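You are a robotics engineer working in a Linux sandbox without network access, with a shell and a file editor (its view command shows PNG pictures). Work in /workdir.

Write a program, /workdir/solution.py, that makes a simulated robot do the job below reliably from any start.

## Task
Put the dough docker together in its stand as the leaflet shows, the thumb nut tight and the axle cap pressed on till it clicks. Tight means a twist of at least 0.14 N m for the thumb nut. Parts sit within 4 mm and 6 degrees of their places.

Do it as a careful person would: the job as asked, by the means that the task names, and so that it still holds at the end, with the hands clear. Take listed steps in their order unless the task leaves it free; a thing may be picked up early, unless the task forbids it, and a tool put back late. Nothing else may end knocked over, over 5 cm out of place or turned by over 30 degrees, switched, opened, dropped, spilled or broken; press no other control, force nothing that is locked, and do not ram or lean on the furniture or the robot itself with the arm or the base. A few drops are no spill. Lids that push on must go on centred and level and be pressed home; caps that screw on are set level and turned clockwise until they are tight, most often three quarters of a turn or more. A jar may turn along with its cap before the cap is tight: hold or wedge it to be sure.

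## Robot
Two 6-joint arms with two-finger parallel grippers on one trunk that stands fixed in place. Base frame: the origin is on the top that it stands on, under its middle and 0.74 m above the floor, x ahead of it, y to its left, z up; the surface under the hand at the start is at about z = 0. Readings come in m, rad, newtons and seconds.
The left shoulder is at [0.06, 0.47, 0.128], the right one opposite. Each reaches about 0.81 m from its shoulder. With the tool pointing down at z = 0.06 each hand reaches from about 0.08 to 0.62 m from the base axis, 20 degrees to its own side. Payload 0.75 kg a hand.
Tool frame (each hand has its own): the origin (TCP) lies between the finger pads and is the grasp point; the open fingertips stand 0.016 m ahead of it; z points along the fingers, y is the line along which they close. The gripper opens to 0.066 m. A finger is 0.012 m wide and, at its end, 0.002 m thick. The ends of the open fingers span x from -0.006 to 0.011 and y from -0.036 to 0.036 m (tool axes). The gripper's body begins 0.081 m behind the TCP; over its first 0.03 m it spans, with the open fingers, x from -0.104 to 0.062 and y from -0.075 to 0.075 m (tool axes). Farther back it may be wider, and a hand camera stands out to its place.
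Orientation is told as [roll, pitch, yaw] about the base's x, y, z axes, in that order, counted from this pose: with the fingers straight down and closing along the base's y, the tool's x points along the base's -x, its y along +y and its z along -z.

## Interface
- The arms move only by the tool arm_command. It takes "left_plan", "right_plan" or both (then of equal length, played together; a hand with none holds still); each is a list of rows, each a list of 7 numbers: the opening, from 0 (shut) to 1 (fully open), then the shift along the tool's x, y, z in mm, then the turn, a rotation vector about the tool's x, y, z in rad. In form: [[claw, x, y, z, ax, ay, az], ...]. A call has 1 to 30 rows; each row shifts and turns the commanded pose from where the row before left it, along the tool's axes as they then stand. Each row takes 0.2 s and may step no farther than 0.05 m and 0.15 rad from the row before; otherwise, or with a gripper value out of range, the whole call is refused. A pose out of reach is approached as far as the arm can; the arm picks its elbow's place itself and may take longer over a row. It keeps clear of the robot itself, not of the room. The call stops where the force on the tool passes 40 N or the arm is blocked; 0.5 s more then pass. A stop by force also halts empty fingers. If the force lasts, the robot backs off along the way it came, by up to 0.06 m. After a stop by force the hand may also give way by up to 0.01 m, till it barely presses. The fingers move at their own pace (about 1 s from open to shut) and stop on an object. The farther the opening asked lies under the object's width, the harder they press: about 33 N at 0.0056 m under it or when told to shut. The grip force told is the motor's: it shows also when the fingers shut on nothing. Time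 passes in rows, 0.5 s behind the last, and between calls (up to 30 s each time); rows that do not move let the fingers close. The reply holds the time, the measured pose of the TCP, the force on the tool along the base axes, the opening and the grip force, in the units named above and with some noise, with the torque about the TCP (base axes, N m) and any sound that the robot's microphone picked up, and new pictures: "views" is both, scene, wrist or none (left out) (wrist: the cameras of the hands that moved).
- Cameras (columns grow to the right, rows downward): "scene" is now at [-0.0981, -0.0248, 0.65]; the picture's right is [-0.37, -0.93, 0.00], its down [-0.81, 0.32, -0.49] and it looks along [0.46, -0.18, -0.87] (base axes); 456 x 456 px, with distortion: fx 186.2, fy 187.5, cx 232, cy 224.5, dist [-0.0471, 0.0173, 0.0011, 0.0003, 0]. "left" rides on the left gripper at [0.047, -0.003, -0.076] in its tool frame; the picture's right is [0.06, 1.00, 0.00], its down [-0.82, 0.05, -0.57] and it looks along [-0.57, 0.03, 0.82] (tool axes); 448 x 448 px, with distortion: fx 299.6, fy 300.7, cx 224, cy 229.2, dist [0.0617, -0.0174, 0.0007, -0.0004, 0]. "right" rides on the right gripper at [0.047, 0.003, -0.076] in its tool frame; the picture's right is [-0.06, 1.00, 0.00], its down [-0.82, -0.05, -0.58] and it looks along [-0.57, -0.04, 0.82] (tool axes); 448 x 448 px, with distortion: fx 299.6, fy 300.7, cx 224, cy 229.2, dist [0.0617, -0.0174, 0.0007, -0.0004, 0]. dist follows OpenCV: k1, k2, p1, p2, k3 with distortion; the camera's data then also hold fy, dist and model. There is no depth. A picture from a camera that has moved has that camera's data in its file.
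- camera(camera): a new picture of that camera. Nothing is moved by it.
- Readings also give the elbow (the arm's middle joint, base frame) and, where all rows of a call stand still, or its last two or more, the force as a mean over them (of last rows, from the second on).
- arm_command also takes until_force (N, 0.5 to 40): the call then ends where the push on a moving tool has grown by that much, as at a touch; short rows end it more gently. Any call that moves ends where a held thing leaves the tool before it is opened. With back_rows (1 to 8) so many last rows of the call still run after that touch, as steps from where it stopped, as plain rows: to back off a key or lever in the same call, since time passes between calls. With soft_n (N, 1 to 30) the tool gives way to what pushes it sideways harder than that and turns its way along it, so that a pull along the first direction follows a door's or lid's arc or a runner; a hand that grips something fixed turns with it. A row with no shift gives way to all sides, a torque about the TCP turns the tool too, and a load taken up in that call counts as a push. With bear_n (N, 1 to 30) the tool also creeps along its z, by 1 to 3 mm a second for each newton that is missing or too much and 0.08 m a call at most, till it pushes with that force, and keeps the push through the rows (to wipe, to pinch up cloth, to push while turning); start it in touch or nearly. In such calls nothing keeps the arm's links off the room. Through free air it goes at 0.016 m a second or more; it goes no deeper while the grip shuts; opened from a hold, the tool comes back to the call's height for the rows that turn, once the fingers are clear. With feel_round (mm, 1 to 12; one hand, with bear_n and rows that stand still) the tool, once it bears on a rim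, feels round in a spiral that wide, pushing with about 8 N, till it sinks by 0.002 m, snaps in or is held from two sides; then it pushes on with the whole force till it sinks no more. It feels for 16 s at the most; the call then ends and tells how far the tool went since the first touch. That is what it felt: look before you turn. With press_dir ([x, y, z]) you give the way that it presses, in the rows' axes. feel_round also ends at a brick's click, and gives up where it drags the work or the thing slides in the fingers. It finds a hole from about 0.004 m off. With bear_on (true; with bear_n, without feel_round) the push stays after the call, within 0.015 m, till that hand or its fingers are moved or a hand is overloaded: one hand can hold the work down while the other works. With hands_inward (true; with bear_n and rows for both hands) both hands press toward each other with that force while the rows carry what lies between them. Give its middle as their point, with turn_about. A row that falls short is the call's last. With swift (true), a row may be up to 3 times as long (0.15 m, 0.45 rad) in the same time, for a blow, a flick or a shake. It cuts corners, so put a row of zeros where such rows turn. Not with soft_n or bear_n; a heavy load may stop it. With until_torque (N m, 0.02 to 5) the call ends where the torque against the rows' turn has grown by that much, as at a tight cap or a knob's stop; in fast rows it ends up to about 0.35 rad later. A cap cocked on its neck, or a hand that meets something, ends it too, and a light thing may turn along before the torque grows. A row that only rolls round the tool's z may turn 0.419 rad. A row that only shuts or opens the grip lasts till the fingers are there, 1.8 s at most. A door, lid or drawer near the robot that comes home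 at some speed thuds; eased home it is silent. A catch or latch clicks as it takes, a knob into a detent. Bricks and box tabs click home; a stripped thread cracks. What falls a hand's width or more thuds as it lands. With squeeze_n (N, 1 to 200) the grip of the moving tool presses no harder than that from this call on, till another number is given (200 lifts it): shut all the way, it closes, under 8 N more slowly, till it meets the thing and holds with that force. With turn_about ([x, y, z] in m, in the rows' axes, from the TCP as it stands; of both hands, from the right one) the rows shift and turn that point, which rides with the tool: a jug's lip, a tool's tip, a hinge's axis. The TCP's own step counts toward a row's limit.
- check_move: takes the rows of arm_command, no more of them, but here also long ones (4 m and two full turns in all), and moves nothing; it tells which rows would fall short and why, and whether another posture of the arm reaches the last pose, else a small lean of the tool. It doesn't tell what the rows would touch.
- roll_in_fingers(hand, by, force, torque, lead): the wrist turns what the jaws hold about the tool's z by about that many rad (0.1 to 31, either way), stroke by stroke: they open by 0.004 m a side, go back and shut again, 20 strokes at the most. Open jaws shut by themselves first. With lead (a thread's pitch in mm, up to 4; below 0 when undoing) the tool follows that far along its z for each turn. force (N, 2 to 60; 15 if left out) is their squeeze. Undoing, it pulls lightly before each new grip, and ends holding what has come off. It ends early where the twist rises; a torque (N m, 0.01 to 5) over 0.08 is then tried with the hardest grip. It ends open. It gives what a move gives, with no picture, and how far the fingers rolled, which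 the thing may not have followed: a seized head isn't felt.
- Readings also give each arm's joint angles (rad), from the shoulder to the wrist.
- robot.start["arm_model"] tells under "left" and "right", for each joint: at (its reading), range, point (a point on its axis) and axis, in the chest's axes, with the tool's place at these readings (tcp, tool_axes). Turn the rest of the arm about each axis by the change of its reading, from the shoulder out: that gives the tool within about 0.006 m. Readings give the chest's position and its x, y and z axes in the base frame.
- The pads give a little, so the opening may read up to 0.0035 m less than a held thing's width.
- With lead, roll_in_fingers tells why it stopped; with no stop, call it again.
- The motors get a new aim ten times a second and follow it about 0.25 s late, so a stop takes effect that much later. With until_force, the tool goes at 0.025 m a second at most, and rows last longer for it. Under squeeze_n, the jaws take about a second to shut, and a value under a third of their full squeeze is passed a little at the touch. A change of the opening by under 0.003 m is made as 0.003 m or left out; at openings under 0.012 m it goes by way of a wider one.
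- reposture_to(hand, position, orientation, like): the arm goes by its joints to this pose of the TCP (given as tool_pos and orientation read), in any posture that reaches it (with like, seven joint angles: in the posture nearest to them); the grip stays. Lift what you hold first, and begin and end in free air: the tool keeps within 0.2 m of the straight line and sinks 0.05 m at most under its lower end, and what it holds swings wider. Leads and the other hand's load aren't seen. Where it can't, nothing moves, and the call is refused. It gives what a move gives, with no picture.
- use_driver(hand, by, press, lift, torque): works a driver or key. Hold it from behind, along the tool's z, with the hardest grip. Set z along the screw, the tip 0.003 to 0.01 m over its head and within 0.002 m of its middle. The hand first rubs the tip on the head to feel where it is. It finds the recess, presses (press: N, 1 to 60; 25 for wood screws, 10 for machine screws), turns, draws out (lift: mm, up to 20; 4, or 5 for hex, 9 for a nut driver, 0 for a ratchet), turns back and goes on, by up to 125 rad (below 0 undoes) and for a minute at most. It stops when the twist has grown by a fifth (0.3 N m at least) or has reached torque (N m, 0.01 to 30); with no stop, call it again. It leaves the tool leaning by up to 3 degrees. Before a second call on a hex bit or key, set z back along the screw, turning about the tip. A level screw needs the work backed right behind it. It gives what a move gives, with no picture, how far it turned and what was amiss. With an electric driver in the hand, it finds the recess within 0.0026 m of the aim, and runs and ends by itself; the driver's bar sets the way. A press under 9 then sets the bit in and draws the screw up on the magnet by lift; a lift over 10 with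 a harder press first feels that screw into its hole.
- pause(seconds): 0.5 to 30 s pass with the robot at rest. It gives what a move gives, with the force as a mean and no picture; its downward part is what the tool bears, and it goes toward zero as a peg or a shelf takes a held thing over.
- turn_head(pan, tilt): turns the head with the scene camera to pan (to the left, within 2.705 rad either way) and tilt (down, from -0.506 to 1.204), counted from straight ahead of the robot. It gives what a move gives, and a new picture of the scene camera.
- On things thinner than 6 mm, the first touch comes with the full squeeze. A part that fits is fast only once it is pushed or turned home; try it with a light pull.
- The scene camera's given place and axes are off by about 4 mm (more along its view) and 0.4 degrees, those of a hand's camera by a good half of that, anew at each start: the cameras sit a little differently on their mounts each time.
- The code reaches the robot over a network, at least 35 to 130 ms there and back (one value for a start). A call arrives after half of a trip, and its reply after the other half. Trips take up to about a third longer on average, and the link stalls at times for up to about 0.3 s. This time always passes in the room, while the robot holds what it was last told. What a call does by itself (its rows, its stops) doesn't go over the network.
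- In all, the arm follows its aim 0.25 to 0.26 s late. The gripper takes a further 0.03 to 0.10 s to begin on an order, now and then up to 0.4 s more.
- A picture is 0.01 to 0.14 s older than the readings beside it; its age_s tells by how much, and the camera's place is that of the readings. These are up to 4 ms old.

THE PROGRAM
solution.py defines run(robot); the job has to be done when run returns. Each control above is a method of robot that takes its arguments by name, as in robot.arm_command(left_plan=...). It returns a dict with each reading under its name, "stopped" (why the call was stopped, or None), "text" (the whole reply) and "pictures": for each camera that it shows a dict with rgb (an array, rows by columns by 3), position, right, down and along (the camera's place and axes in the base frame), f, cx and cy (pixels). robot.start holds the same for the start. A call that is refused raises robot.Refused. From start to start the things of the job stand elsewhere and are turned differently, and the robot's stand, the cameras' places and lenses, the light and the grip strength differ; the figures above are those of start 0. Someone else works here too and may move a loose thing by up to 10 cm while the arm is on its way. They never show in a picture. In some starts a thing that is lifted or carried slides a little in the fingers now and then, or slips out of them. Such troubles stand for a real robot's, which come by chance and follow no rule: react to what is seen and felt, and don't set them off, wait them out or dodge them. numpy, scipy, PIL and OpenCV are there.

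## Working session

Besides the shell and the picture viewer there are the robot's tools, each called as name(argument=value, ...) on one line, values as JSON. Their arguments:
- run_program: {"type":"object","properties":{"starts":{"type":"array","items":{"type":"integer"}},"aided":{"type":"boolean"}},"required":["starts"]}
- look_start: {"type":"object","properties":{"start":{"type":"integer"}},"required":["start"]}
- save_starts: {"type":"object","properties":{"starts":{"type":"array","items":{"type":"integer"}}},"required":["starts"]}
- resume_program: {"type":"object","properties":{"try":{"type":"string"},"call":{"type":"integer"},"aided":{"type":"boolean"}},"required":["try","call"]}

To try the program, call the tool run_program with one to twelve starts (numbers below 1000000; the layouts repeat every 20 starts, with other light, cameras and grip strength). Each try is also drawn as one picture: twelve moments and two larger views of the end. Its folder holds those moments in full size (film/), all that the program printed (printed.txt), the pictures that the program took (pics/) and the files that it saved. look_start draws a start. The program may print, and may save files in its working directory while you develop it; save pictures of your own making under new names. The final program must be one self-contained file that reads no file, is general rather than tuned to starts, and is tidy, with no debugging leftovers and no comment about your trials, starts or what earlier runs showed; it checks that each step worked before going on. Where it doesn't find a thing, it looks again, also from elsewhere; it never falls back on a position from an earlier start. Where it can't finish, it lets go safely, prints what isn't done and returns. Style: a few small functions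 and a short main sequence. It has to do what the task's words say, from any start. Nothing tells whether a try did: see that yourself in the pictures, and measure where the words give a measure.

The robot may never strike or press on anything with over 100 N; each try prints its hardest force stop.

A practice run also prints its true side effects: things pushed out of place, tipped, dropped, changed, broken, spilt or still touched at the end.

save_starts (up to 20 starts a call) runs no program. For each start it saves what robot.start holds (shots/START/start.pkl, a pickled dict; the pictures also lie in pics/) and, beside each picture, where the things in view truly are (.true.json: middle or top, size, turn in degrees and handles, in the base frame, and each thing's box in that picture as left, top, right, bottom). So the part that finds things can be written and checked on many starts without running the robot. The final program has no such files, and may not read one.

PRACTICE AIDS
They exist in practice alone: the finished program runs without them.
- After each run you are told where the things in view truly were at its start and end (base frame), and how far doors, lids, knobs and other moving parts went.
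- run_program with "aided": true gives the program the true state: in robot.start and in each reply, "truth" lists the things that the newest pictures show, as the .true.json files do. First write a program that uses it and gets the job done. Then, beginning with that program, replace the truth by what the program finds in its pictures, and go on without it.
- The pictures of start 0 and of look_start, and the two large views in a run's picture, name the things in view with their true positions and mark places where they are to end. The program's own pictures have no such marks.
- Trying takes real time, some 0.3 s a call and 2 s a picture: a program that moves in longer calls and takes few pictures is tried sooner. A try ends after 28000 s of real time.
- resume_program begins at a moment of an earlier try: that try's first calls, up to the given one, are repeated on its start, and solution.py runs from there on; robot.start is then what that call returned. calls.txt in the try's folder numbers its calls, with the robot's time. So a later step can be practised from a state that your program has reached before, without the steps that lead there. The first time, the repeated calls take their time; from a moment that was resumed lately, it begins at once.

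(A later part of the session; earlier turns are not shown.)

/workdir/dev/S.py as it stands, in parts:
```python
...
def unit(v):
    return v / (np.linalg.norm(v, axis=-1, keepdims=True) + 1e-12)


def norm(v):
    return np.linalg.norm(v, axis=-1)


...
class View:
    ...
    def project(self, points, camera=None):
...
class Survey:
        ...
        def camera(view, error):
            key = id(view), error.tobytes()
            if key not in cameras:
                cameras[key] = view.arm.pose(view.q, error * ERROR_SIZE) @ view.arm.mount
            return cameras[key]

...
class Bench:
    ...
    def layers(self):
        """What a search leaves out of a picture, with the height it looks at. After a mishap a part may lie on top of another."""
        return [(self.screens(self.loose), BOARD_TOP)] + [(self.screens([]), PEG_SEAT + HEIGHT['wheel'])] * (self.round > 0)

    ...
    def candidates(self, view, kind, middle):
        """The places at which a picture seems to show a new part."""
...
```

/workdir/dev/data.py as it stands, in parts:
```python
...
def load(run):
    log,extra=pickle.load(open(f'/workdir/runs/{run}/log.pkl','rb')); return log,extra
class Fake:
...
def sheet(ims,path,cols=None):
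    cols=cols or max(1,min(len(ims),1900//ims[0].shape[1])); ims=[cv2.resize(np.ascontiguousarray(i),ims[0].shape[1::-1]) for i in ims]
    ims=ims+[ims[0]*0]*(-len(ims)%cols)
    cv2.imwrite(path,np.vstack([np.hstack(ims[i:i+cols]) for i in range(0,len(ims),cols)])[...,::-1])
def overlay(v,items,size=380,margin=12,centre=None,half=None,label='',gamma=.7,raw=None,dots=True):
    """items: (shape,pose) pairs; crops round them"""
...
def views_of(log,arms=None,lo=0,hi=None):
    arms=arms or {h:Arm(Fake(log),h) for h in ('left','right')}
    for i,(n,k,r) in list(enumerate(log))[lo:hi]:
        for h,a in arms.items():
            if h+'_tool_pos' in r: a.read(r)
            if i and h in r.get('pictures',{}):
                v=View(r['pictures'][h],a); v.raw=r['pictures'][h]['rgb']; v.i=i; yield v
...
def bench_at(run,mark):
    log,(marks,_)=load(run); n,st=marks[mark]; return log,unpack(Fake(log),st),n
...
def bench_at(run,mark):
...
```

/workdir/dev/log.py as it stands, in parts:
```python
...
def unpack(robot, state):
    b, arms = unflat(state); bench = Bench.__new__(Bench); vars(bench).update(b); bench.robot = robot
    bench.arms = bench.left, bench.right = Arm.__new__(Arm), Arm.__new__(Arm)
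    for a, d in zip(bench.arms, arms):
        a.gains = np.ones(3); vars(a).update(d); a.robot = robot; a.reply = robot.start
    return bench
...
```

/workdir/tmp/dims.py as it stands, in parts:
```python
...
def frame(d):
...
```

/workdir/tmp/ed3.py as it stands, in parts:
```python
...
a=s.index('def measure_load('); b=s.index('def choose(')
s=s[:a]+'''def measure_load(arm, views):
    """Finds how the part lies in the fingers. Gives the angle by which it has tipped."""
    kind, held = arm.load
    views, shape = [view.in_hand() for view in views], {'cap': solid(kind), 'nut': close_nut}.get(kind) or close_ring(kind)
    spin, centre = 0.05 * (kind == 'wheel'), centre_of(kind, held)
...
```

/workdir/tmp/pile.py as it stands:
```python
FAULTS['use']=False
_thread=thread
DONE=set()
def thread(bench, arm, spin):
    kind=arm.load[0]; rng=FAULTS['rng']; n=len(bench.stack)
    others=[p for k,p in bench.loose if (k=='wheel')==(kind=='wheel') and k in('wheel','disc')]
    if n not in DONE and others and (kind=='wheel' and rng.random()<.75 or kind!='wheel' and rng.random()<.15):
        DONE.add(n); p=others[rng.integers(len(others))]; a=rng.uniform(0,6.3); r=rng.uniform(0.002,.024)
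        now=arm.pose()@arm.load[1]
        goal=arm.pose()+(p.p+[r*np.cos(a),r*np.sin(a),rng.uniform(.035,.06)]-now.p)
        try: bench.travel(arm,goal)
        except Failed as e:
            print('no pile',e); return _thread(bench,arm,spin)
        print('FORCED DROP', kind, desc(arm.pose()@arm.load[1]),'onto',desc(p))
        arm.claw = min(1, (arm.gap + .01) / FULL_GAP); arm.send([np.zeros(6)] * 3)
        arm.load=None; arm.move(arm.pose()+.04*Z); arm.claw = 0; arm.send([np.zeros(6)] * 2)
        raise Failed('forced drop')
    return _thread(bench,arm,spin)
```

```bash
cd /workdir; for d in runs/046_start*; do echo "== $d"; grep -nE "Trouble|FORCED|no pile|put down|locate wheel|locate spacer|locate disc|heard: [^s]|force on the tool pass|mark ring" $d/printed.txt | sed -E 's/ +/ /g; s/mark (ring[0-9]+).*/\1/' | awk '/:ring/{printf "%s ", $0; next} {print}' | cut -c1-200; echo; done | head -150
```

```text
== runs/046_start1001
29:ring1 34:FORCED DROP wheel [240.9 217.5 75. ] [ 0.2 -0.1 -18. ] onto [241.8 212.7 32. ] [ 0. 0. -17.8]
35:Trouble: forced drop
38: locate wheel [308. 185. 44.] [319.7 175.7 25.6] [-43.9 58.9 90.3] share 0.00 new 0 [321.7 167.8 32. ] [ 0. 0. -17.9] share 0.71 new 0 3
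39: locate wheel [236. 223. 44.] [238. 215.6 33.8] [-81.9 -8.1 148.7] share 0.00 new 0 [238.8 218.5 43.8] [ 0. 0. -17.9] share 0.65 new 1 3
49: [216] heard: thud
52:Trouble: the wheel does not go onto the axle
53: put down wheel [335. -98.1 34.4] [ 1.3 -1.4 -22.4]
56: locate wheel [288. -48. 24.] [288.3 -48.5 23.5] [ 0. 0. -8.3] share 0.67 new 1 [288.3 -48.5 23.5] [ 0. 0. -8.3] share 0.67 new 1 3
69:ring2 83:ring3 96:ring4 110:ring5 124:ring6 137:ring7 150:ring8 163:ring9 165:Trouble: the wheel is not where it was
168: locate wheel [311. -30. 44.] [332.4 -54.4 17. ] [-51.8 44.8 72. ] share 0.34 new 1 [332.4 -54.4 17. ] [-51.8 44.8 72. ] share 0.34 new 1 3
169: locate wheel [329. -76. 24.] [329.9 -74.8 23.2] [ 0. 0. 16.7] share 0.71 new 1 [329.9 -74.8 23.2] [ 0. 0. 16.7] share 0.71 new 1 3
182:ring10 195:ring11 253:ring12 268:ring13 

== runs/046_start1003
29:ring1 34:FORCED DROP wheel [370.1 112.1 80.8] [ 0.3 -0.4 18.5] onto [371.2 113.8 32.3] [ 0. 0. 17.7]
35:Trouble: forced drop
36:Trouble in freeing the left hand: the left arm cannot reach that far
39: locate wheel [364. 117. 44.] [365.7 112.9 44.7] [ 0. 0. 16.2] share 0.00 new 1 [365.7 112.8 44.6] [ 0. 0. 16.1] share 0.76 new 1 3
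52:ring2 66:ring3 71:FORCED DROP wheel [215.5 154. 85.7] [ 0.2 0.5 17.7] onto [201.3 160. 31.9] [ 0. 0. 17.7]
72:Trouble: forced drop
75: locate wheel [228. 140. 24.] [220.8 147.2 30.6] [ 0. 0. -0.5] share 0.26 new 1 [214.2 157.3 33.7] [-43.6 44.5 61. ] share 0.35 new 1 3
76: locate wheel [354. 130. 44.] [371.3 122.8 20.7] [-62.4 68.8 84.6] share 0.00 new 0 [370.7 114.4 32.8] [ 0. 0. 15.5] share 0.77 new 0 3
77: locate wheel [230. 8. 44.] [224.3 -26.5 35.9] [ 21. 19. -86.] share 0.31 new 1 [224.3 -26.5 35.9] [ 21. 19. -86.] share 0.31 new 1 3
78: locate wheel [241. -31. 24.] [242.7 -37.7 19.5] [ 46. 59.1 -82.4] share 0.34 new 1 [242.7 -37.7 19.5] [ 46. 59.1 -82.4] share 0.34 new 1 3
79: locate wheel [209. 163. 44.] [215.8 154.3 36.9] [ 7.2 38.9 2.1] share 0.33 new 1 [207.5 159.7 35.2] [-77.2 36.3 132.8] share 0.40 new 1 3
80: locate wheel [447. 131. 44.] [476.6 135.9 44.4] [ 0. 0. 13.1] share 0.19 new 1 [476.6 135.9 44.4] [ 0. 0. 13.1] share 0.19 new 1 3
81: locate wheel [208. -53. 24.] [208.2 -31.2 28.2] [-33.8 23. 139.2] share 0.30 new 1 [208.2 -31.2 28.2] [-33.8 23. 139.2] share 0.30 new 1 3
82: locate wheel [204. -79. 44.] [195.8 -46.7 44.6] [-17.2 68.4 -7.7] share 0.28 new 1 [195.8 -46.7 44.6] [-17.2 68.4 -7.7] share 0.28 new 1 3
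83: locate wheel [448. -11. 44.] [479.6 -32.1 42.6] [ 10.1 35.4 -45.4] share 0.36 new 1 [479.6 -32.1 42.6] [ 10.1 35.4 -45.4] share 0.36 new 1 3
84: locate wheel [196. -64. 44.] [204.7 -32. 31.6] [-28.9 9.7 78.2] share 0.30 new 1 [204.7 -32. 31.6] [-28.9 9.7 78.2] share 0.30 new 1 3
85: locate wheel [ 233. -249. 44.] [ 222.7 -243. 21.8] [ 67.4 62.4 -68. ] share 0.36 new 1 [ 222.7 -243. 21.8] [ 67.4 62.4 -68. ] share 0.36 new 1 3
86: locate wheel [ 441. -153. 44.] [ 470.6 -158.3 48.2] [-3.2 64.4 -4.6] share 0.00 new 1 [ 470.6 -158.3 48.2] [-3.2 64.4 -4.6] share 0.00 new 1 3
87: locate wheel [ 241. -246. 24.] [ 241. -249.7 21.4] [ 52.3 54.5 -63.6] share 0.00 new 1 [ 241. -249.7 21.4] [ 52.3 54.5 -63.6] share 0.00 new 1 3
88: locate wheel [ 158. -426. 24.] [ 174.6 -436.8 24.7] [ 77.4 -7.6 -144.9] share 0.24 new 1 [ 174.6 -436.8 24.7] [ 77.4 -7.6 -144.9] share 0.24 new 1 3
89: locate wheel [ 450. -365. 44.] [ 468. -369.3 34.1] [ 106.8 -3.7 -143.7] share 0.28 new 1 [ 468.1 -369.4 35.5] [-84.8 -9.1 139.8] share 0.27 new 1 3
90: locate wheel [ 466. -313. 44.] [ 480.8 -326.9 32.1] [-87.1 5.5 157.2] share 0.28 new 1 [ 480.8 -326.9 32.1] [ 86.7 -6.5 -156.5] share 0.28 new 1 3
91:Trouble: a wheel is not to be seen
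94: locate wheel [225. 151. 24.] [217.9 159.4 35.5] [-19.2 52. 40.3] share 0.29 new 1 [211.9 157.3 42.7] [ 0. 0. -17.9] share 0.33 new 1 3
95: locate wheel [213. 157. 44.] [214.4 153.7 39.1] [ 0. 0. -15.1] share 0.28 new 1 [207.5 159.9 36. ] [-72.4 33.7 133.5] share 0.41 new 1 3
96: locate wheel [205. -29. 44.] [209.2 -31. 30.5] [-21.1 14.4 46.4] share 0.34 new 1 [209.2 -31. 30.5] [-21.1 14.4 46.4] share 0.34 new 1 3
97: locate wheel [236. -23. 24.] [241.9 -34. 29. ] [ 8.8 22.1 -36.6] share 0.45 new 1 [241.9 -34. 29. ] [ 8.8 22.1 -36.6] share 0.45 new 1 3
98: locate wheel [ 240. -193. 24.] [ 238.6 -190.6 14.6] [ 62.3 78.9 -80.6] share 0.29 new 1 [ 238.6 -190.6 14.6] [ 62.3 78.9 -80.6] share 0.29 new 1 3
99: locate wheel [ 242. -221. 24.] [ 240.2 -228.6 24.1] [-58.9 52.2 68.2] share 0.48 new 1 [ 240.2 -228.6 24.1] [-58.9 52.2 68.2] share 0.48 new 1 3
101:Trouble: the wheel is not where it was
104: locate wheel [225. 148. 24.] [220. 145.9 30.3] [ 18.7 65.6 -39.7] share 0.33 new 1 [220. 145.9 30.3] [ 18.7 65.6 -39.7] share 0.33 new 1 3
105: locate wheel [205. 154. 24.] [210.7 158.6 34.4] [-76. 21.4 116.4] share 0.35 new 1 [210.7 158.6 34.4] [-76. 21.4 116.4] share 0.35 new 1 3
106: locate wheel [217. 158. 44.] [211. 158.6 38.8] [-18. 21.6 84. ] share 0.40 new 1 [211. 158.6 38.8] [-18. 21.6 84. ] share 0.40 new 1 3
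107: locate wheel [205. -30. 24.] [207.4 -30.3 32.7] [-30.8 21. 90.5] share 0.36 new 1 [207.4 -30.3 32.7] [-30.8 21. 90.5] share 0.36 new 1 3
108: locate wheel [203. -66. 24.] [206.6 -31.4 29.8] [-26.7 16.4 112.5] share 0.34 new 1 [206.6 -31.4 29.8] [-26.7 16.4 112.5] share 0.34 new 1 3
109: locate wheel [243. -32. 24.] [246.4 -27.9 22.3] [-19.1 36.9 41. ] share 0.33 new 1 [246.4 -27.9 22.3] [-19.1 36.9 41. ] share 0.33 new 1 3
110: locate wheel [249. -66. 24.] [247.4 -52.9 37.1] [ 3.8 57.6 -50.1] share 0.42 new 1 [247.4 -52.9 37.1] [ 3.8 57.6 -50.1] share 0.42 new 1 3
112: locate wheel [237. -26. 44.] [244.1 -35.1 38.4] [-8.2 27.5 55.4] share 0.46 new 1 [244.1 -35.1 38.4] [-8.2 27.5 55.4] share 0.46 new 1 3
125:ring4 139:ring5 152:ring6 165:ring7 167:Trouble: the wheel is not where it was
170: locate wheel [204. -62. 44.] [202.6 -39. 33.1] [-7.9 71.9 7.9] share 0.28 new 1 [202.6 -39. 33.1] [-7.9 71.9 7.9] share 0.28 new 1 3
171: locate wheel [208. -47. 24.] [207.7 -30.6 28.9] [-30. 15.1 107.1] share 0.32 new 1 [207.7 -30.6 28.9] [-30. 15.1 107.1] share 0.32 new 1 3
172: locate wheel [215. 149. 24.] [212.6 154.7 34.5] [-24.3 16.5 114.9] share 0.40 new 1 [212.6 154.7 34.5] [-24.3 16.5 114.9] share 0.40 new 1 3
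173: locate wheel [241. -29. 24.] [241.9 -34.9 25.1] [ 83.5 6.8 -158.4] share 0.38 new 1 [241.9 -34.9 25.1] [ 83.5 6.8 -158.4] share 0.38 new 1 3
174: locate wheel [211. 163. 44.] [209.9 158. 35.7] [-59.9 15.1 109.4] share 0.40 new 1 [209.9 158. 35.7] [-59.9 15.1 109.4] share 0.40 new 1 3
175: locate wheel [233. -3. 44.] [212.1 -30.2 28.3] [ 1.4 30.7 1.7] share 0.36 new 1 [212.1 -30.2 28.3] [ 1.4 30.7 1.7] share 0.36 new 1 3
176: locate wheel [ 233. -249. 44.] [ 227.2 -228.9 18.7] [-24.5 83.9 42.3] share 0.00 new 1 [ 216.4 -241.1 22. ] [ 54.9 71.5 -89.3] share 0.38 new 1 3
177: locate wheel [ 441. -153. 44.] [ 469.3 -157.4 50.2] [ 9.9 64.3 16.1] share 0.00 new 1 [ 469.3 -157.4 50.2] [ 9.9 64.3 16.1] share 0.00 new 1 3
178: locate wheel [449. 133. 44.] [469.2 148.1 37.2] [-123.3 -3.2 125.9] share 0.17 new 1 [469.2 148.1 37.2] [-123.3 -3.2 125.9] share 0.17 new 1 3
179: locate wheel [ 487. -167. 44.] [ 490.8 -172.5 31.6] [ 4.8 26.1 -29.7] share 0.37 new 1 [ 490.8 -172.5 31.6] [ 4.8 26.1 -29.7] share 0.37 new 1 3
180:Trouble: a wheel is not to be seen
183: locate wheel [206. -34. 24.] [207.6 -29.1 29.1] [-32.3 19.5 106.3] share 0.36 new 1 [207.6 -29.1 29.1] [-32.3 19.5 106.3] share 0.36 new 1 3
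184: locate wheel [ 210. -112. 24.] [ 202.7 -141.5 35.5] [ 70.2 27.2 -121.4] share 0.31 new 1 [ 202.7 -141.5 35.5] [ 70.2 27.2 -121.4] share 0.31 new 1 3
185: locate wheel [ 206. -188. 24.] [ 205.7 -188.3 32. ] [ 76. 57.7 -59. ] share 0.24 new 1 [ 205.7 -188.3 32. ] [ 76. 57.7 -59. ] share 0.24 new 1 3
186: locate wheel [ 210. -108. 44.] [ 200.9 -138.1 26.1] [ 97.7 39. -114.6] share 0.33 new 1 [ 200.9 -138.1 26.1] [ 97.7 39. -114.6] share 0.33 new 1 3
187: locate wheel [238. -34. 44.] [236.4 -26.3 24.1] [-68.7 64.6 59.1] share 0.29 new 1 [236.4 -26.3 24.1] [-68.7 64.6 59.1] share 0.29 new 1 3
188: locate wheel [208. -34. 44.] [205.4 -31. 30.1] [-25.5 17.4 107.8] share 0.33 new 1 [205.4 -31. 30.1] [-25.5 17.4 107.8] share 0.33 new 1 3
189: locate wheel [ 206. -178. 44.] [ 197.3 -174.9 39.3] [ 92.7 20. -149.3] share 0.31 new 1 [ 197.3 -174.9 39.3] [ 92.7 20. -149.3] share 0.31 new 1 3
190: locate wheel [ 240. -191. 24.] [ 239.1 -190.7 15.6] [ 53.6 75.4 -81.2] share 0.33 new 1 [ 239.1 -190.7 15.6] [ 53.6 75.4 -81.2] share 0.33 new 1 3
191: locate wheel [ 240. -141. 24.] [ 228.2 -139.2 24.2] [ 44.1 7.3 -161.6] share 0.28 new 1 [ 228.2 -139.2 24.2] [ 44.1 7.3 -161.6] share 0.28 new 1 3
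192: locate wheel [200. -87. 24.] [203.9 -75.5 28.1] [-37.5 81.6 19.7] share 0.36 new 1 [203.9 -75.5 28.1] [-37.5 81.6 19.7] share 0.36 new 1 3
193: locate wheel [242. -73. 24.] [230.6 -50.3 35. ] [-72.7 63.6 67.3] share 0.00 new 1 [230.6 -50.3 35. ] [-72.7 63.6 67.3] share 0.00 new 1 3
194: locate wheel [ 240. -205. 44.] [ 247.3 -206.8 21.3] [ 100.4 17.4 -126.7] share 0.00 new 1 [ 242.7 -200.8 33.5] [-5.1 15. -3.6] share 0.00 new 1 2
195: locate wheel [200. -89. 44.] [ 206.4 -106.7 22.4] [-14.5 28.7 34.9] share 0.41 new 1 [ 206.4 -106.7 22.4] [-14.5 28.7 34.9] share 0.41 new 1 3
196: locate wheel [227. 151. 24.] [212. 156.7 36.4] [-25.7 21.2 146.7] share 0.37 new 1 [212. 156.7 36.4] [-25.7 21.2 146.7] share 0.37 new 1 3
197: locate wheel [259. -31. 24.] [251.8 -33.4 18.6] [ 4.5 83.1 0.1] share 0.39 new 1 [251.8 -33.4 18.6] [ 4.5 83.1 0.1] share 0.39 new 1 3
198: locate wheel [213. 157. 44.] [212.3 157.8 42.9] [ 0. 0. -15.3] share 0.38 new 1 [212.3 157.8 42.9] [ 0. 0. -15.3] share 0.38 new 1 3
199: locate wheel [231. 149. 44.] [212.3 157.3 44. ] [ 0. 0. -16.9] share 0.33 new 1 [212.3 157.3 44. ] [ 0. 0. -16.9] share 0.33 new 1 3
200: locate wheel [ 486. -217. 44.] [ 487.2 -241.6 38.4] [ 22.1 29.7 -104.4] share 0.30 new 1 [ 487.2 -241.6 38.4] [ 22.1 29.7 -104.4] share 0.30 new 1 3
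201: locate wheel [ 202. -473. 44.] [ 190.1 -455.1 34. ] [ 0. 0. -6.] share 0.19 new 1 [ 190.1 -455.1 34. ] [ 0. 0. -6.] share 0.19 new 1 3
202: locate wheel [ 88. -352. 24.] [ 104.9 -348.9 22.3] [-47.4 42.5 96.3] share 0.23 new 1 [ 104.9 -348.9 22.3] [-47.4 42.5 96.3] share 0.23 new 1 3
203: locate wheel [ 160. -426. 24.] [ 179.1 -441.7 18.5] [ 69.4 29.4 -113.8] share 0.25 new 1 [ 179.1 -441.7 18.5] [ 69.4 29.4 -113.8] share 0.25 new 1 3
204:Trouble: a wheel is not to be seen
207: locate wheel [ 240. -120. 24.] [ 232.9 -139.8 18.5] [ 68.7 63.8 -79.7] share 0.25 new 1 [ 232.9 -139.8 18.5] [ 68.7 63.8 -79.7] share 0.25 new 1 3
208: locate wheel [242. -34. 24.] [246.2 -33.1 28.2] [-15.9 6.6 -14.4] share 0.38 new 1 [246.2 -33.1 28.2] [-15.9 6.6 -14.4] share 0.38 new 1 3
209: locate wheel [246. -40. 44.] [242.4 -36.4 28.2] [ 23.4 13. -123.9] share 0.35 new 1 [242.4 -36.4 28.2] [ 23.4 13. -123.9] share 0.35 new 1 3
210: locate wheel [154. -62. 44.] [135. -70.9 21.7] [ 6.3 34.3 0.9] share 0.29 new 1 [135. -70.9 21.7] [ 6.3 34.3 0.9] share 0.29 new 1 3
211: locate wheel [198. -90. 44.] [ 200.6 -105.5 24.9] [ 105.2 47. -116.9] share 0.37 new 1 [ 200.6 -105.5 24.9] [ 105.2 47. -116.9] share 0.37 new 1 3
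212: locate wheel [ 242. -173. 24.] [ 225.4 -185.4 22.9] [ 78.5 42.9 -118.7] share 0.28 new 1 [ 225.4 -185.4 22.9] [ 78.5 42.9 -118.7] share 0.28 new 1 3
213: locate wheel [138. -9. 44.] [130.5 -14.9 20. ] [ 10.3 25.5 -27.4] share 0.32 new 1 [130.5 -14.9 20. ] [ 10.3 25.5 -27.4] share 0.32 new 1 3
214: locate wheel [252. -99. 44.] [ 256.2 -115.6 31.9] [ 4. 84.7 3.3] share 0.38 new 1 [ 256.2 -115.6 31.9] [ 4. 84.7 3.3] share 0.38 new 1 3
215: locate wheel [229. 145. 24.] [220.2 146. 30.5] [ 18.8 68. -41.1] share 0.36 new 1 [220.2 146. 30.5] [ 18.8 68. -41.1] share 0.36 new 1 3
216: locate wheel [237. 145. 44.] [216.5 151.6 37.4] [ 0. 0. -14.4] share 0.23 new 1 [216.5 151.6 37.4] [ 0. 0. -14.4] share 0.23 new 1 3
217: locate wheel [202. -42. 24.] [204.5 -32.8 32. ] [-22.2 18.9 106.8] share 0.31 new 1 [204.5 -32.8 32. ] [-22.2 18.9 106.8] share 0.31 new 1 3
218: locate wheel [ 208. -126. 44.] [ 203.2 -143.1 30.3] [ 110. -17.6 -126.6] share 0.29 new 1 [ 203.2 -143.1 30.3] [ 110. -17.6 -126.6] share 0.29 new 1 3
219: locate wheel [202. -50. 44.] [205.1 -30.9 31. ] [-28.7 10.2 75.4] share 0.32 new 1 [205.1 -30.9 31. ] [-28.7 10.2 75.4] share 0.32 new 1 3
220: locate wheel [203. -66. 24.] [203.9 -41. 25.9] [ 8. 38.8 -97.9] share 0.32 new 1 [203.9 -41. 25.9] [ 8. 38.8 -97.9] share 0.32 new 1 3
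221: locate wheel [249. -64. 24.] [254.9 -70.9 30.8] [14. 80.2 -3. ] share 0.40 new 1 [254.9 -70.9 30.8] [14. 80.2 -3. ] share 0.40 new 1 3
222: locate wheel [201. -22. 44.] [208.4 -34. 26.2] [ -4.7 -11.8 2. ] share 0.48 new 1 [208.4 -34. 26.2] [ -4.7 -11.8 2. ] share 0.48 new 1 3
224:Trouble: the wheel is not where it was
227:Trouble: there is no room to take the wheel
230: locate wheel [ 206. -193. 24.] [ 201.9 -187.8 34.2] [ 82.5 45. -116.8] share 0.26 new 1 [ 201.9 -187.8 34.2] [ 82.5 45. -116.8] share 0.26 new 1 3
231: locate wheel [ 212. -139. 24.] [ 220.8 -140.5 24.6] [-9.9 88.8 -3.8] share 0.30 new 1 [ 220.8 -140.5 24.6] [-9.9 88.8 -3.8] share 0.30 new 1 3
232: locate wheel [ 128. -243. 24.] [ 118.1 -235.6 25.2] [ 1.5 26.7 9.7] share 0.24 new 1 [ 118.1 -235.6 25.2] [ 1.5 26.7 9.7] share 0.24 new 1 3
233: locate wheel [ 126. -149. 24.] [ 116.4 -149. 26.7] [ 4.5 30.7 -6.1] share 0.25 new 1 [ 116.4 -149. 26.7] [ 4.5 30.7 -6.1] share 0.25 new 1 3
234: locate wheel [ 206. -197. 44.] [ 212.8 -190. 28.7] [ 0. 0. -15.1] share 0.23 new 1 [ 212.8 -190. 28.7] [ 0. 0. -15.1] share 0.23 new 1 3
235: locate wheel [ 131. -359. 24.] [ 123.9 -354.7 28.1] [ 1.1 25.5 -18.3] share 0.22 new 1 [ 123.9 -354.7 28.1] [ 1.1 25.5 -18.3] share 0.22 new 1 3
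236: locate wheel [ 133. -351. 44.] [ 117.8 -351.6 32.5] [ 27.8 7.7 -118.3] share 0.24 new 1 [ 117.8 -351.6 32.5] [ 27.8 7.7 -118.3] share 0.24 new 1 3
237: locate wheel [ 202. -219. 24.] [ 191.6 -208.2 40.7] [ 110. -11.2 -130.4] share 0.35 new 1 [ 191.6 -208.2 40.7] [ 110. -11.2 -130.4] share 0.35 new 1 3
238: locate wheel [ 206. -159. 24.] [ 212.3 -147.3 24.5] [-119.8 -2.6 133.2] share 0.27 new 1 [ 212.3 -147.3 24.5] [-119.8 -2.6 133.2] share 0.27 new 1 3
239: locate wheel [246. -79. 24.] [243.3 -84.9 33. ] [ 81.4 4.8 -150.4] share 0.37 new 1 [243.3 -84.9 33. ] [ 81.4 4.8 -150.4] share 0.37 new 1 3
240: locate wheel [204. -61. 24.] [207.4 -31.5 28.8] [-23.8 22.1 142.1] share 0.33 new 1 [207.4 -31.5 28.8] [-23.8 22.1 142.1] share 0.33 new 1 3
241: locate wheel [ 206. -157. 44.] [ 220. -145.7 23.9] [ 5.8 31.6 -5.5] share 0.32 new 1 [ 220. -145.7 23.9] [ 5.8 31.6 -5.5] share 0.32 new 1 3
242: locate wheel [ 206. -131. 44.] [ 209. -141.5 31.1] [-102.6 8.4 146.9] share 0.27 new 1 [ 209. -141.5 31.1] [-102.6 8.4 146.9] share 0.27 new 1 3
243: locate wheel [204. -69. 44.] [197.9 -37.7 34.1] [-75.4 56.9 59.5] share 0.30 new 1 [197.9 -37.7 34.1] [-75.4 56.9 59.5] share 0.30 new 1 3
244: locate wheel [ 247. -234. 24.] [ 239.9 -238.7 24.5] [ 49.7 49.1 -69.8] share 0.35 new 1 [ 239.9 -238.7 24.5] [ 49.7 49.1 -69.8] share 0.35 new 1 3
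245: locate wheel [ 207. -206. 24.] [ 206. -197.6 32.3] [ 70.2 31.1 -126.6] share 0.27 new 1 [ 206. -197.6 32.3] [ 70.2 31.1 -126.6] share 0.27 new 1 3
246: locate wheel [ 173. -232. 44.] [ 194.4 -209.6 39.7] [ 99.3 -3. -127.6] share 0.27 new 1 [ 194.4 -209.6 39.7] [ 99.3 -3. -127.6] share 0.27 new 1 3
247: locate wheel [ 173. -184. 44.] [ 196.4 -185.8 43.2] [ 28.8 19.5 -147. ] share 0.21 new 1 [ 196.4 -185.8 43.2] [ 28.8 19.5 -147. ] share 0.21 new 1 3
248: locate wheel [202. -48. 24.] [203.9 -34.1 19.5] [-113.4 -6.3 139. ] share 0.36 new 1 [203.9 -34.1 19.5] [-113.4 -6.3 139. ] share 0.36 new 1 3
249: locate wheel [ 196. -140. 44.] [ 205.6 -144.9 31.5] [-115.4 -15.3 118.6] share 0.22 new 1 [ 205.6 -144.9 31.5] [-115.4 -15.3 118.6] share 0.22 new 1 3
250: locate wheel [ 493. -225. 24.] [ 487.2 -237.1 29.1] [ 116.2 -7.6 -122.5] share 0.33 new 1 [ 487.2 -237.1 29.1] [ 116.2 -7.6 -122.5] share 0.33 new 1 3
251: locate wheel [ 493. -275. 24.] [ 483.7 -274.6 31.2] [ 97.9 59.5 -112.7] share 0.29 new 1 [ 483.7 -274.6 31.2] [ 97.9 59.5 -112.7] share 0.29 new 1 3
252: locate wheel [ 481. -229. 44.] [ 489.3 -233.3 36.1] [ 0.1 21.4 58.3] share 0.29 new 1 [ 489.3 -233.3 36.1] [ 0.1 21.4 58.3] share 0.29 new 1 3
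253: locate wheel [ 481. -273. 44.] [ 496.3 -265.7 28.9] [-1.8 82.9 -2.4] share 0.30 new 1 [ 496.3 -265.7 28.9] [-1.8 82.9 -2.4] share 0.30 new 1 3
254: locate wheel [ 420. -323. 44.] [ 441.9 -331.4 50.3] [-13.2 24.2 39.1] share 0.00 new 1 [ 441.9 -331.4 50.3] [-13.2 24.2 39.1] share 0.00 new 1 3
255: locate wheel [ 492. -255. 24.] [ 491.6 -255.9 35.9] [ -0.3 32.5 -58.8] share 0.28 new 1 [ 491.6 -255.9 35.9] [ -0.3 32.5 -58.8] share 0.28 new 1 3
256: locate wheel [ 480. -115. 24.] [ 499.9 -111.9 27.3] [-5.9 63.9 -1.1] share 0.39 new 0 [ 499.9 -111.9 27.3] [-5.9 63.9 -1.1] share 0.39 new 0 3
257: locate wheel [ 482. -245. 44.] [ 497.9 -247. 23.4] [ 8.9 68.4 14. ] share 0.33 new 1 [ 497.9 -247. 23.4] [ 8.9 68.4 14. ] share 0.33 new 1 3
258: locate wheel [ 474. -111. 44.] [ 491.6 -108. 35. ] [-24.1 82.8 35.6] share 0.31 new 1 [ 491.6 -108. 35. ] [-24.1 82.8 35.6] share 0.31 new 1 3
259: locate wheel [ 156. -426. 24.] [ 174.9 -438. 20.4] [ 76.2 -4.3 -147.3] share 0.25 new 1 [ 174.9 -438. 20.4] [ 76.2 -4.3 -147.3] share 0.25 new 1 3
260: locate wheel [ 88. -354. 24.] [ 103.1 -361. 22.9] [ 48.8 49.4 -70.9] share 0.26 new 1 [ 103.1 -361. 22.9] [ 48.8 49.4 -70.9] share 0.26 new 1 3
261: locate wheel [ -40. -366. 24.] [ -24.2 -377.4 29.3] [-6. 32.6 15.2] share 0.24 new 1 [ -24.2 -377.4 29.3] [-6. 32.6 15.2] share 0.24 new 1 3
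262: locate wheel [ 120. -420. 44.] [ 133.2 -394.8 29.8] [ 2.8 55.9 2.2] share 0.27 new 1 [ 133.2 -394.8 29.8] [ 2.8 55.9 2.2] share 0.27 new 1 3
263: locate wheel [ 54. -346. 44.] [ 52.3 -347.5 26.9] [ 78.3 -9.3 -151.8] share 0.26 new 1 [ 52.3 -347.5 26.9] [ 78.3 -9.3 -151.8] share 0.26 new 1 3
264: locate wheel [225. 149. 24.] [229.7 149.4 34.7] [ 4.6 33. -15.3] share 0.72 new 1 [229.7 149.4 34.7] [ 4.6 33. -15.3] share 0.72 new 1 3
277:ring8 278: locate wheel [208. 155. 24.] [209.7 157.8 34.1] [12.4 31.1 15.1] share 0.68 new 1 3
294:ring9 307:ring10 320:ring11 373:ring12 377: put down cap [ 421.2 -245.1 21.5] [-115.8 23.1 116.2]
393:ring13 

== runs/046_start1005
28:ring1 41:ring2 54:ring3 59:FORCED DROP wheel [131.8 197.2 87.9] [ 0.2 0.2 -18.1] onto [149.1 211.3 32. ] [ 0. 0. 18.]
60:Trouble: forced drop
63: locate wheel [135. 217. 44.] [139.5 210.7 33.3] [-72.9 62.9 64.5] share 0.00 new 1 [142.8 208.4 33.8] [-29.6 63.3 78.9] share 0.41 new 1 3
64: locate wheel [71. 9. 24.] [79.7 17.1 16. ] [-62.9 58.5 67.9] share 0.22 new 1 [79.7 17.1 16. ] [-62.9 58.5 67.9] share 0.22 new 1 3
65: locate wheel [149. -11. 44.] [156.2 20.2 30.4] [-24.7 14.6 86.6] share 0.42 new 1 [156.2 20.2 30.4] [-24.7 14.6 86.6] share 0.42 new 1 3
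```

```bash
cd /workdir
for d in runs/046_start{1005,1012,1016,175}; do echo "== $d"; grep -nE "Trouble|FORCED|put down|heard: [^s]|stopped.*(passed|blocked|N)" $d/printed.txt | sed -E 's/ +/ /g; s/\[ ?-?[0-9.]+ -?[0-9.]+ -?[0-9.]+ ?\] onto.*//; s/Trouble: //; s/(put down [a-z]+).*/\1/' | cut -c1-70 | tr '\n' ';'; echo; done
cat > tmp/p2.py <<'E'
import sys; sys.path.insert(0,'/workdir/dev')
from data import *
D=[]
for run in sorted(r[5:] for r in glob.glob('runs/046_*')):
    log,b,n=bench_at(run,'find_parts'); ms=load(run)[1][0]; arms={'left':b.left,'right':b.right}
    b2=unpack(Fake(log),ms['ring1'][1]); G={}
    for v in views_of(log,arms,ms['ring1'][0]):
        if v.gap<.064: continue
        T=[t for t in log[v.i][2].get('truth',[]) if t['name']=='pin wheel']
        for t in T:
            c=np.array(t['centre'])
            if norm((c-b2.frame.p)[:2])<.01 or abs(c[2]-.026)<.0006: continue
            sight=v.tool.R@[-.3,0,.95]; d=c-v.camera.p
            if norm(np.cross(d,unit(sight)))<.04 and norm(d)<.27 and norm(d)>.16:
                G.setdefault(tuple((c*250).round()),[]).append((v,c,t))
    for k,g in G.items():
        print(run,(g[0][1]*1000).round(),g[0][2].get('foot_top_z'),len(g),[x[0].i for x in g][:9])
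        for x in g: x[0].arm.robot=None; x[0].arm.reply=None
        D.append((run,g[0][1],[x[0] for x in g[:9]],b2.stand,b2.frame))
pickle.dump(D,open('tmp/piles.pkl','wb'))
E
python3 tmp/p2.py
```

```text
== runs/046_start1005
59:FORCED DROP wheel [131.8 197.2 87.9] ;60:forced drop;71:a wheel is not to be seen;84:a wheel is not to be seen;124: [604] stopped: stopped in row 29 (left hand): the force on the to;125:no pile stopped in row 29 (left hand): the force on the tool passe;139:FORCED DROP spacer [ 282.8 -337.2 87.8] ;140:forced drop;185:the wheel is not where it was;
== runs/046_start1012
33:FORCED DROP wheel [277. 193.7 73.8] ;34:forced drop;78:FORCED DROP wheel [281.5 208.4 89.4] ;79:forced drop;88:the fingers have missed the wheel;115:the spacer does not go onto the axle;116: put down spacer;124:FORCED DROP spacer [ 301. -310.1 85.8] ;125:forced drop;173:the wheel is not where it was;189:a wheel is not to be seen;210: put down spacer;213:the spacer is not where it was;221:FORCED DROP spacer [ 315. -320.9 83. ] ;222:forced drop;229: put down spacer;244:there is no room to take the wheel;253:the fingers have missed the wheel;
== runs/046_start1016
20:FORCED DROP disc [ 249.3 -337.5 71.3] ;21:forced drop;27:the disc is not where it was;40:the disc does not go onto the axle;41: put down disc;61:the fingers have missed the wheel;69:FORCED DROP wheel [223.8 216.2 76.2] ;70:forced drop;81:a wheel is not to be seen;94:a wheel is not to be seen;110:a wheel is not to be seen;122:a wheel is not to be seen;137:a wheel is not to be seen;153:a wheel is not to be seen;170:a wheel is not to be seen;187:a wheel is not to be seen;203:a wheel is not to be seen;217:a wheel is not to be seen;224:FORCED DROP wheel [241.3 201.4 77.2] ;225:forced drop;242:a wheel is not to be seen;249:the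 spacer is not where it was;268:the fingers have missed the wheel;273:the wheel is not where it was;307:the fingers have missed the wheel;319:a wheel is not to be seen;356:there is no room to take the wheel;
== runs/046_start175
37:FORCED DROP wheel [311.6 159.3 66.8] ;38:forced drop;67:FORCED DROP spacer [ 263. -325.9 72. ] ;68:forced drop;92:FORCED DROP wheel [233. 218.2 84. ] ;93:forced drop;103: [459] heard: thud;117:FORCED DROP spacer [ 262.9 -308.5 87.3] ;118:forced drop;125: put down spacer;144:the fingers have missed the wheel;154:FORCED DROP wheel [226.7 216.6 83.4] ;155:forced drop;186:the wheel is not where it was;213: put down spacer;219:FORCED DROP spacer [ 274.5 -331. 66.8] ;220:forced drop;225:the spacer is not where it was;242:there is no room to take the wheel;246:there is no room to take the wheel;
046_start1001 [232. 218.  38.] [0.032, 0.044] 3 [180, 182, 184]
046_start1001 [320. -78.  18.] [0.012, 0.024] 1 [238]
046_start1001 [282. -50.  18.] [0.012, 0.024] 3 [240, 242, 244]
046_start1001 [323. -76.  18.] [0.012, 0.024] 3 [584, 586, 588]
046_start1003 [360. 116.  38.] [0.032, 0.044] 3 [171, 173, 175]
046_start1003 [200. 161.  30.] [0.006, 0.053] 49 [281, 283, 285, 310, 312, 314, 426, 430, 432]
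046_start1003 [220. 152.  30.] [0.005, 0.054] 22 [281, 283, 285, 310, 312, 314, 426, 430, 432]
046_start1003 [221. 152.  29.] [0.005, 0.054] 24 [746, 748, 750, 760, 762, 764, 933, 935, 937]
046_start1005 [140. 209.  30.] [0.002, 0.057] 11 [249, 251, 253, 346, 348, 350, 352, 459, 461]
046_start1005 [121. 195.  28.] [0.002, 0.055] 10 [249, 251, 253, 346, 348, 350, 352, 461, 463]
046_start1005 [116. 214.  20.] [0.01, 0.03] 3 [836, 838, 840]
046_start1012 [278. 184.  29.] [0.005, 0.053] 3 [172, 174, 176]
046_start1012 [283. 207.  30.] [0.004, 0.055] 35 [172, 174, 176, 353, 357, 365, 367, 369, 393]
046_start1012 [287. 185.  43.] [0.03, 0.055] 6 [353, 355, 357, 365, 367, 369]
046_start1012 [276. 174.  25.] [0.007, 0.043] 7 [353, 355, 357, 365, 367, 369, 372]
046_start1012 [288. 184.  41.] [0.029, 0.054] 7 [393, 395, 397, 399, 401, 403, 405]
046_start1012 [276. 172.  24.] [0.007, 0.042] 7 [393, 395, 397, 399, 401, 403, 405]
046_start1012 [281. 168.  23.] [0.009, 0.037] 11 [669, 671, 673, 675, 677, 679, 710, 714, 792]
046_start1016 [209. 224.  29.] [0.003, 0.055] 46 [318, 320, 322, 324, 419, 421, 424, 430, 432]
046_start1016 [230. 215.  30.] [0.002, 0.057] 47 [318, 320, 322, 324, 417, 419, 421, 424, 430]
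046_start1016 [235. 179.  30.] [0.008, 0.053] 11 [1542, 1544, 1546, 1614, 1689, 1691, 1693, 1709, 1711]
046_start1016 [199. 220.  29.] [0.008, 0.05] 4 [1610, 1612, 1614, 1713]
046_start1016 [231. 179.  29.] [0.006, 0.052] 10 [1822, 1824, 1826, 1927, 1929, 1931, 1933, 1944, 1946]
046_start1016 [235. 212.  27.] [0.018, 0.036] 10 [1822, 1824, 1826, 1927, 1929, 1931, 1933, 1944, 1946]
046_start1016 [229. 173.  18.] [0.012, 0.024] 3 [2091, 2093, 2095]
046_start175 [303. 142.  29.] [0.004, 0.054] 9 [192, 194, 196, 427, 429, 431, 433, 435, 437]
046_start175 [313. 161.  30.] [0.003, 0.056] 9 [192, 194, 196, 427, 429, 431, 433, 435, 437]
046_start175 [231. 218.  38.] [0.032, 0.044] 3 [441, 443, 445]
046_start175 [313. 132.  27.] [0.005, 0.048] 15 [609, 611, 613, 754, 756, 758, 760, 762, 764]
046_start175 [315. 163.  30.] [0.009, 0.05] 3 [609, 611, 613]
046_start175 [220.  30.  25.] [0.007, 0.043] 3 [621, 623, 625]
046_start175 [221. 213.  27.] [0.004, 0.05] 4 [657, 659, 661, 663]
046_start175 [315. 163.  29.] [0.009, 0.05] 9 [754, 756, 758, 760, 762, 764, 771, 773, 775]
```

```bash
cd /workdir && cat > tmp/p3.py <<'E'
import sys; sys.path.insert(0,'/workdir/dev')
from data import *
D=pickle.load(open('tmp/piles.pkl','rb')); ims=[]
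for i in (0,5,8,11,13,18,20,22,26,29):
    run,c,V,st,fr=D[i]
    for v in V[:3]:
        ims.append(overlay(v,[],size=260,centre=v.project(c[None])[0],half=75,label='%d %s %d'%(i,run[9:],v.i),gamma=1.3))
sheet(ims,'tmp/a.png',6)
E
python3 tmp/p3.py
```

```text
(no output)
```

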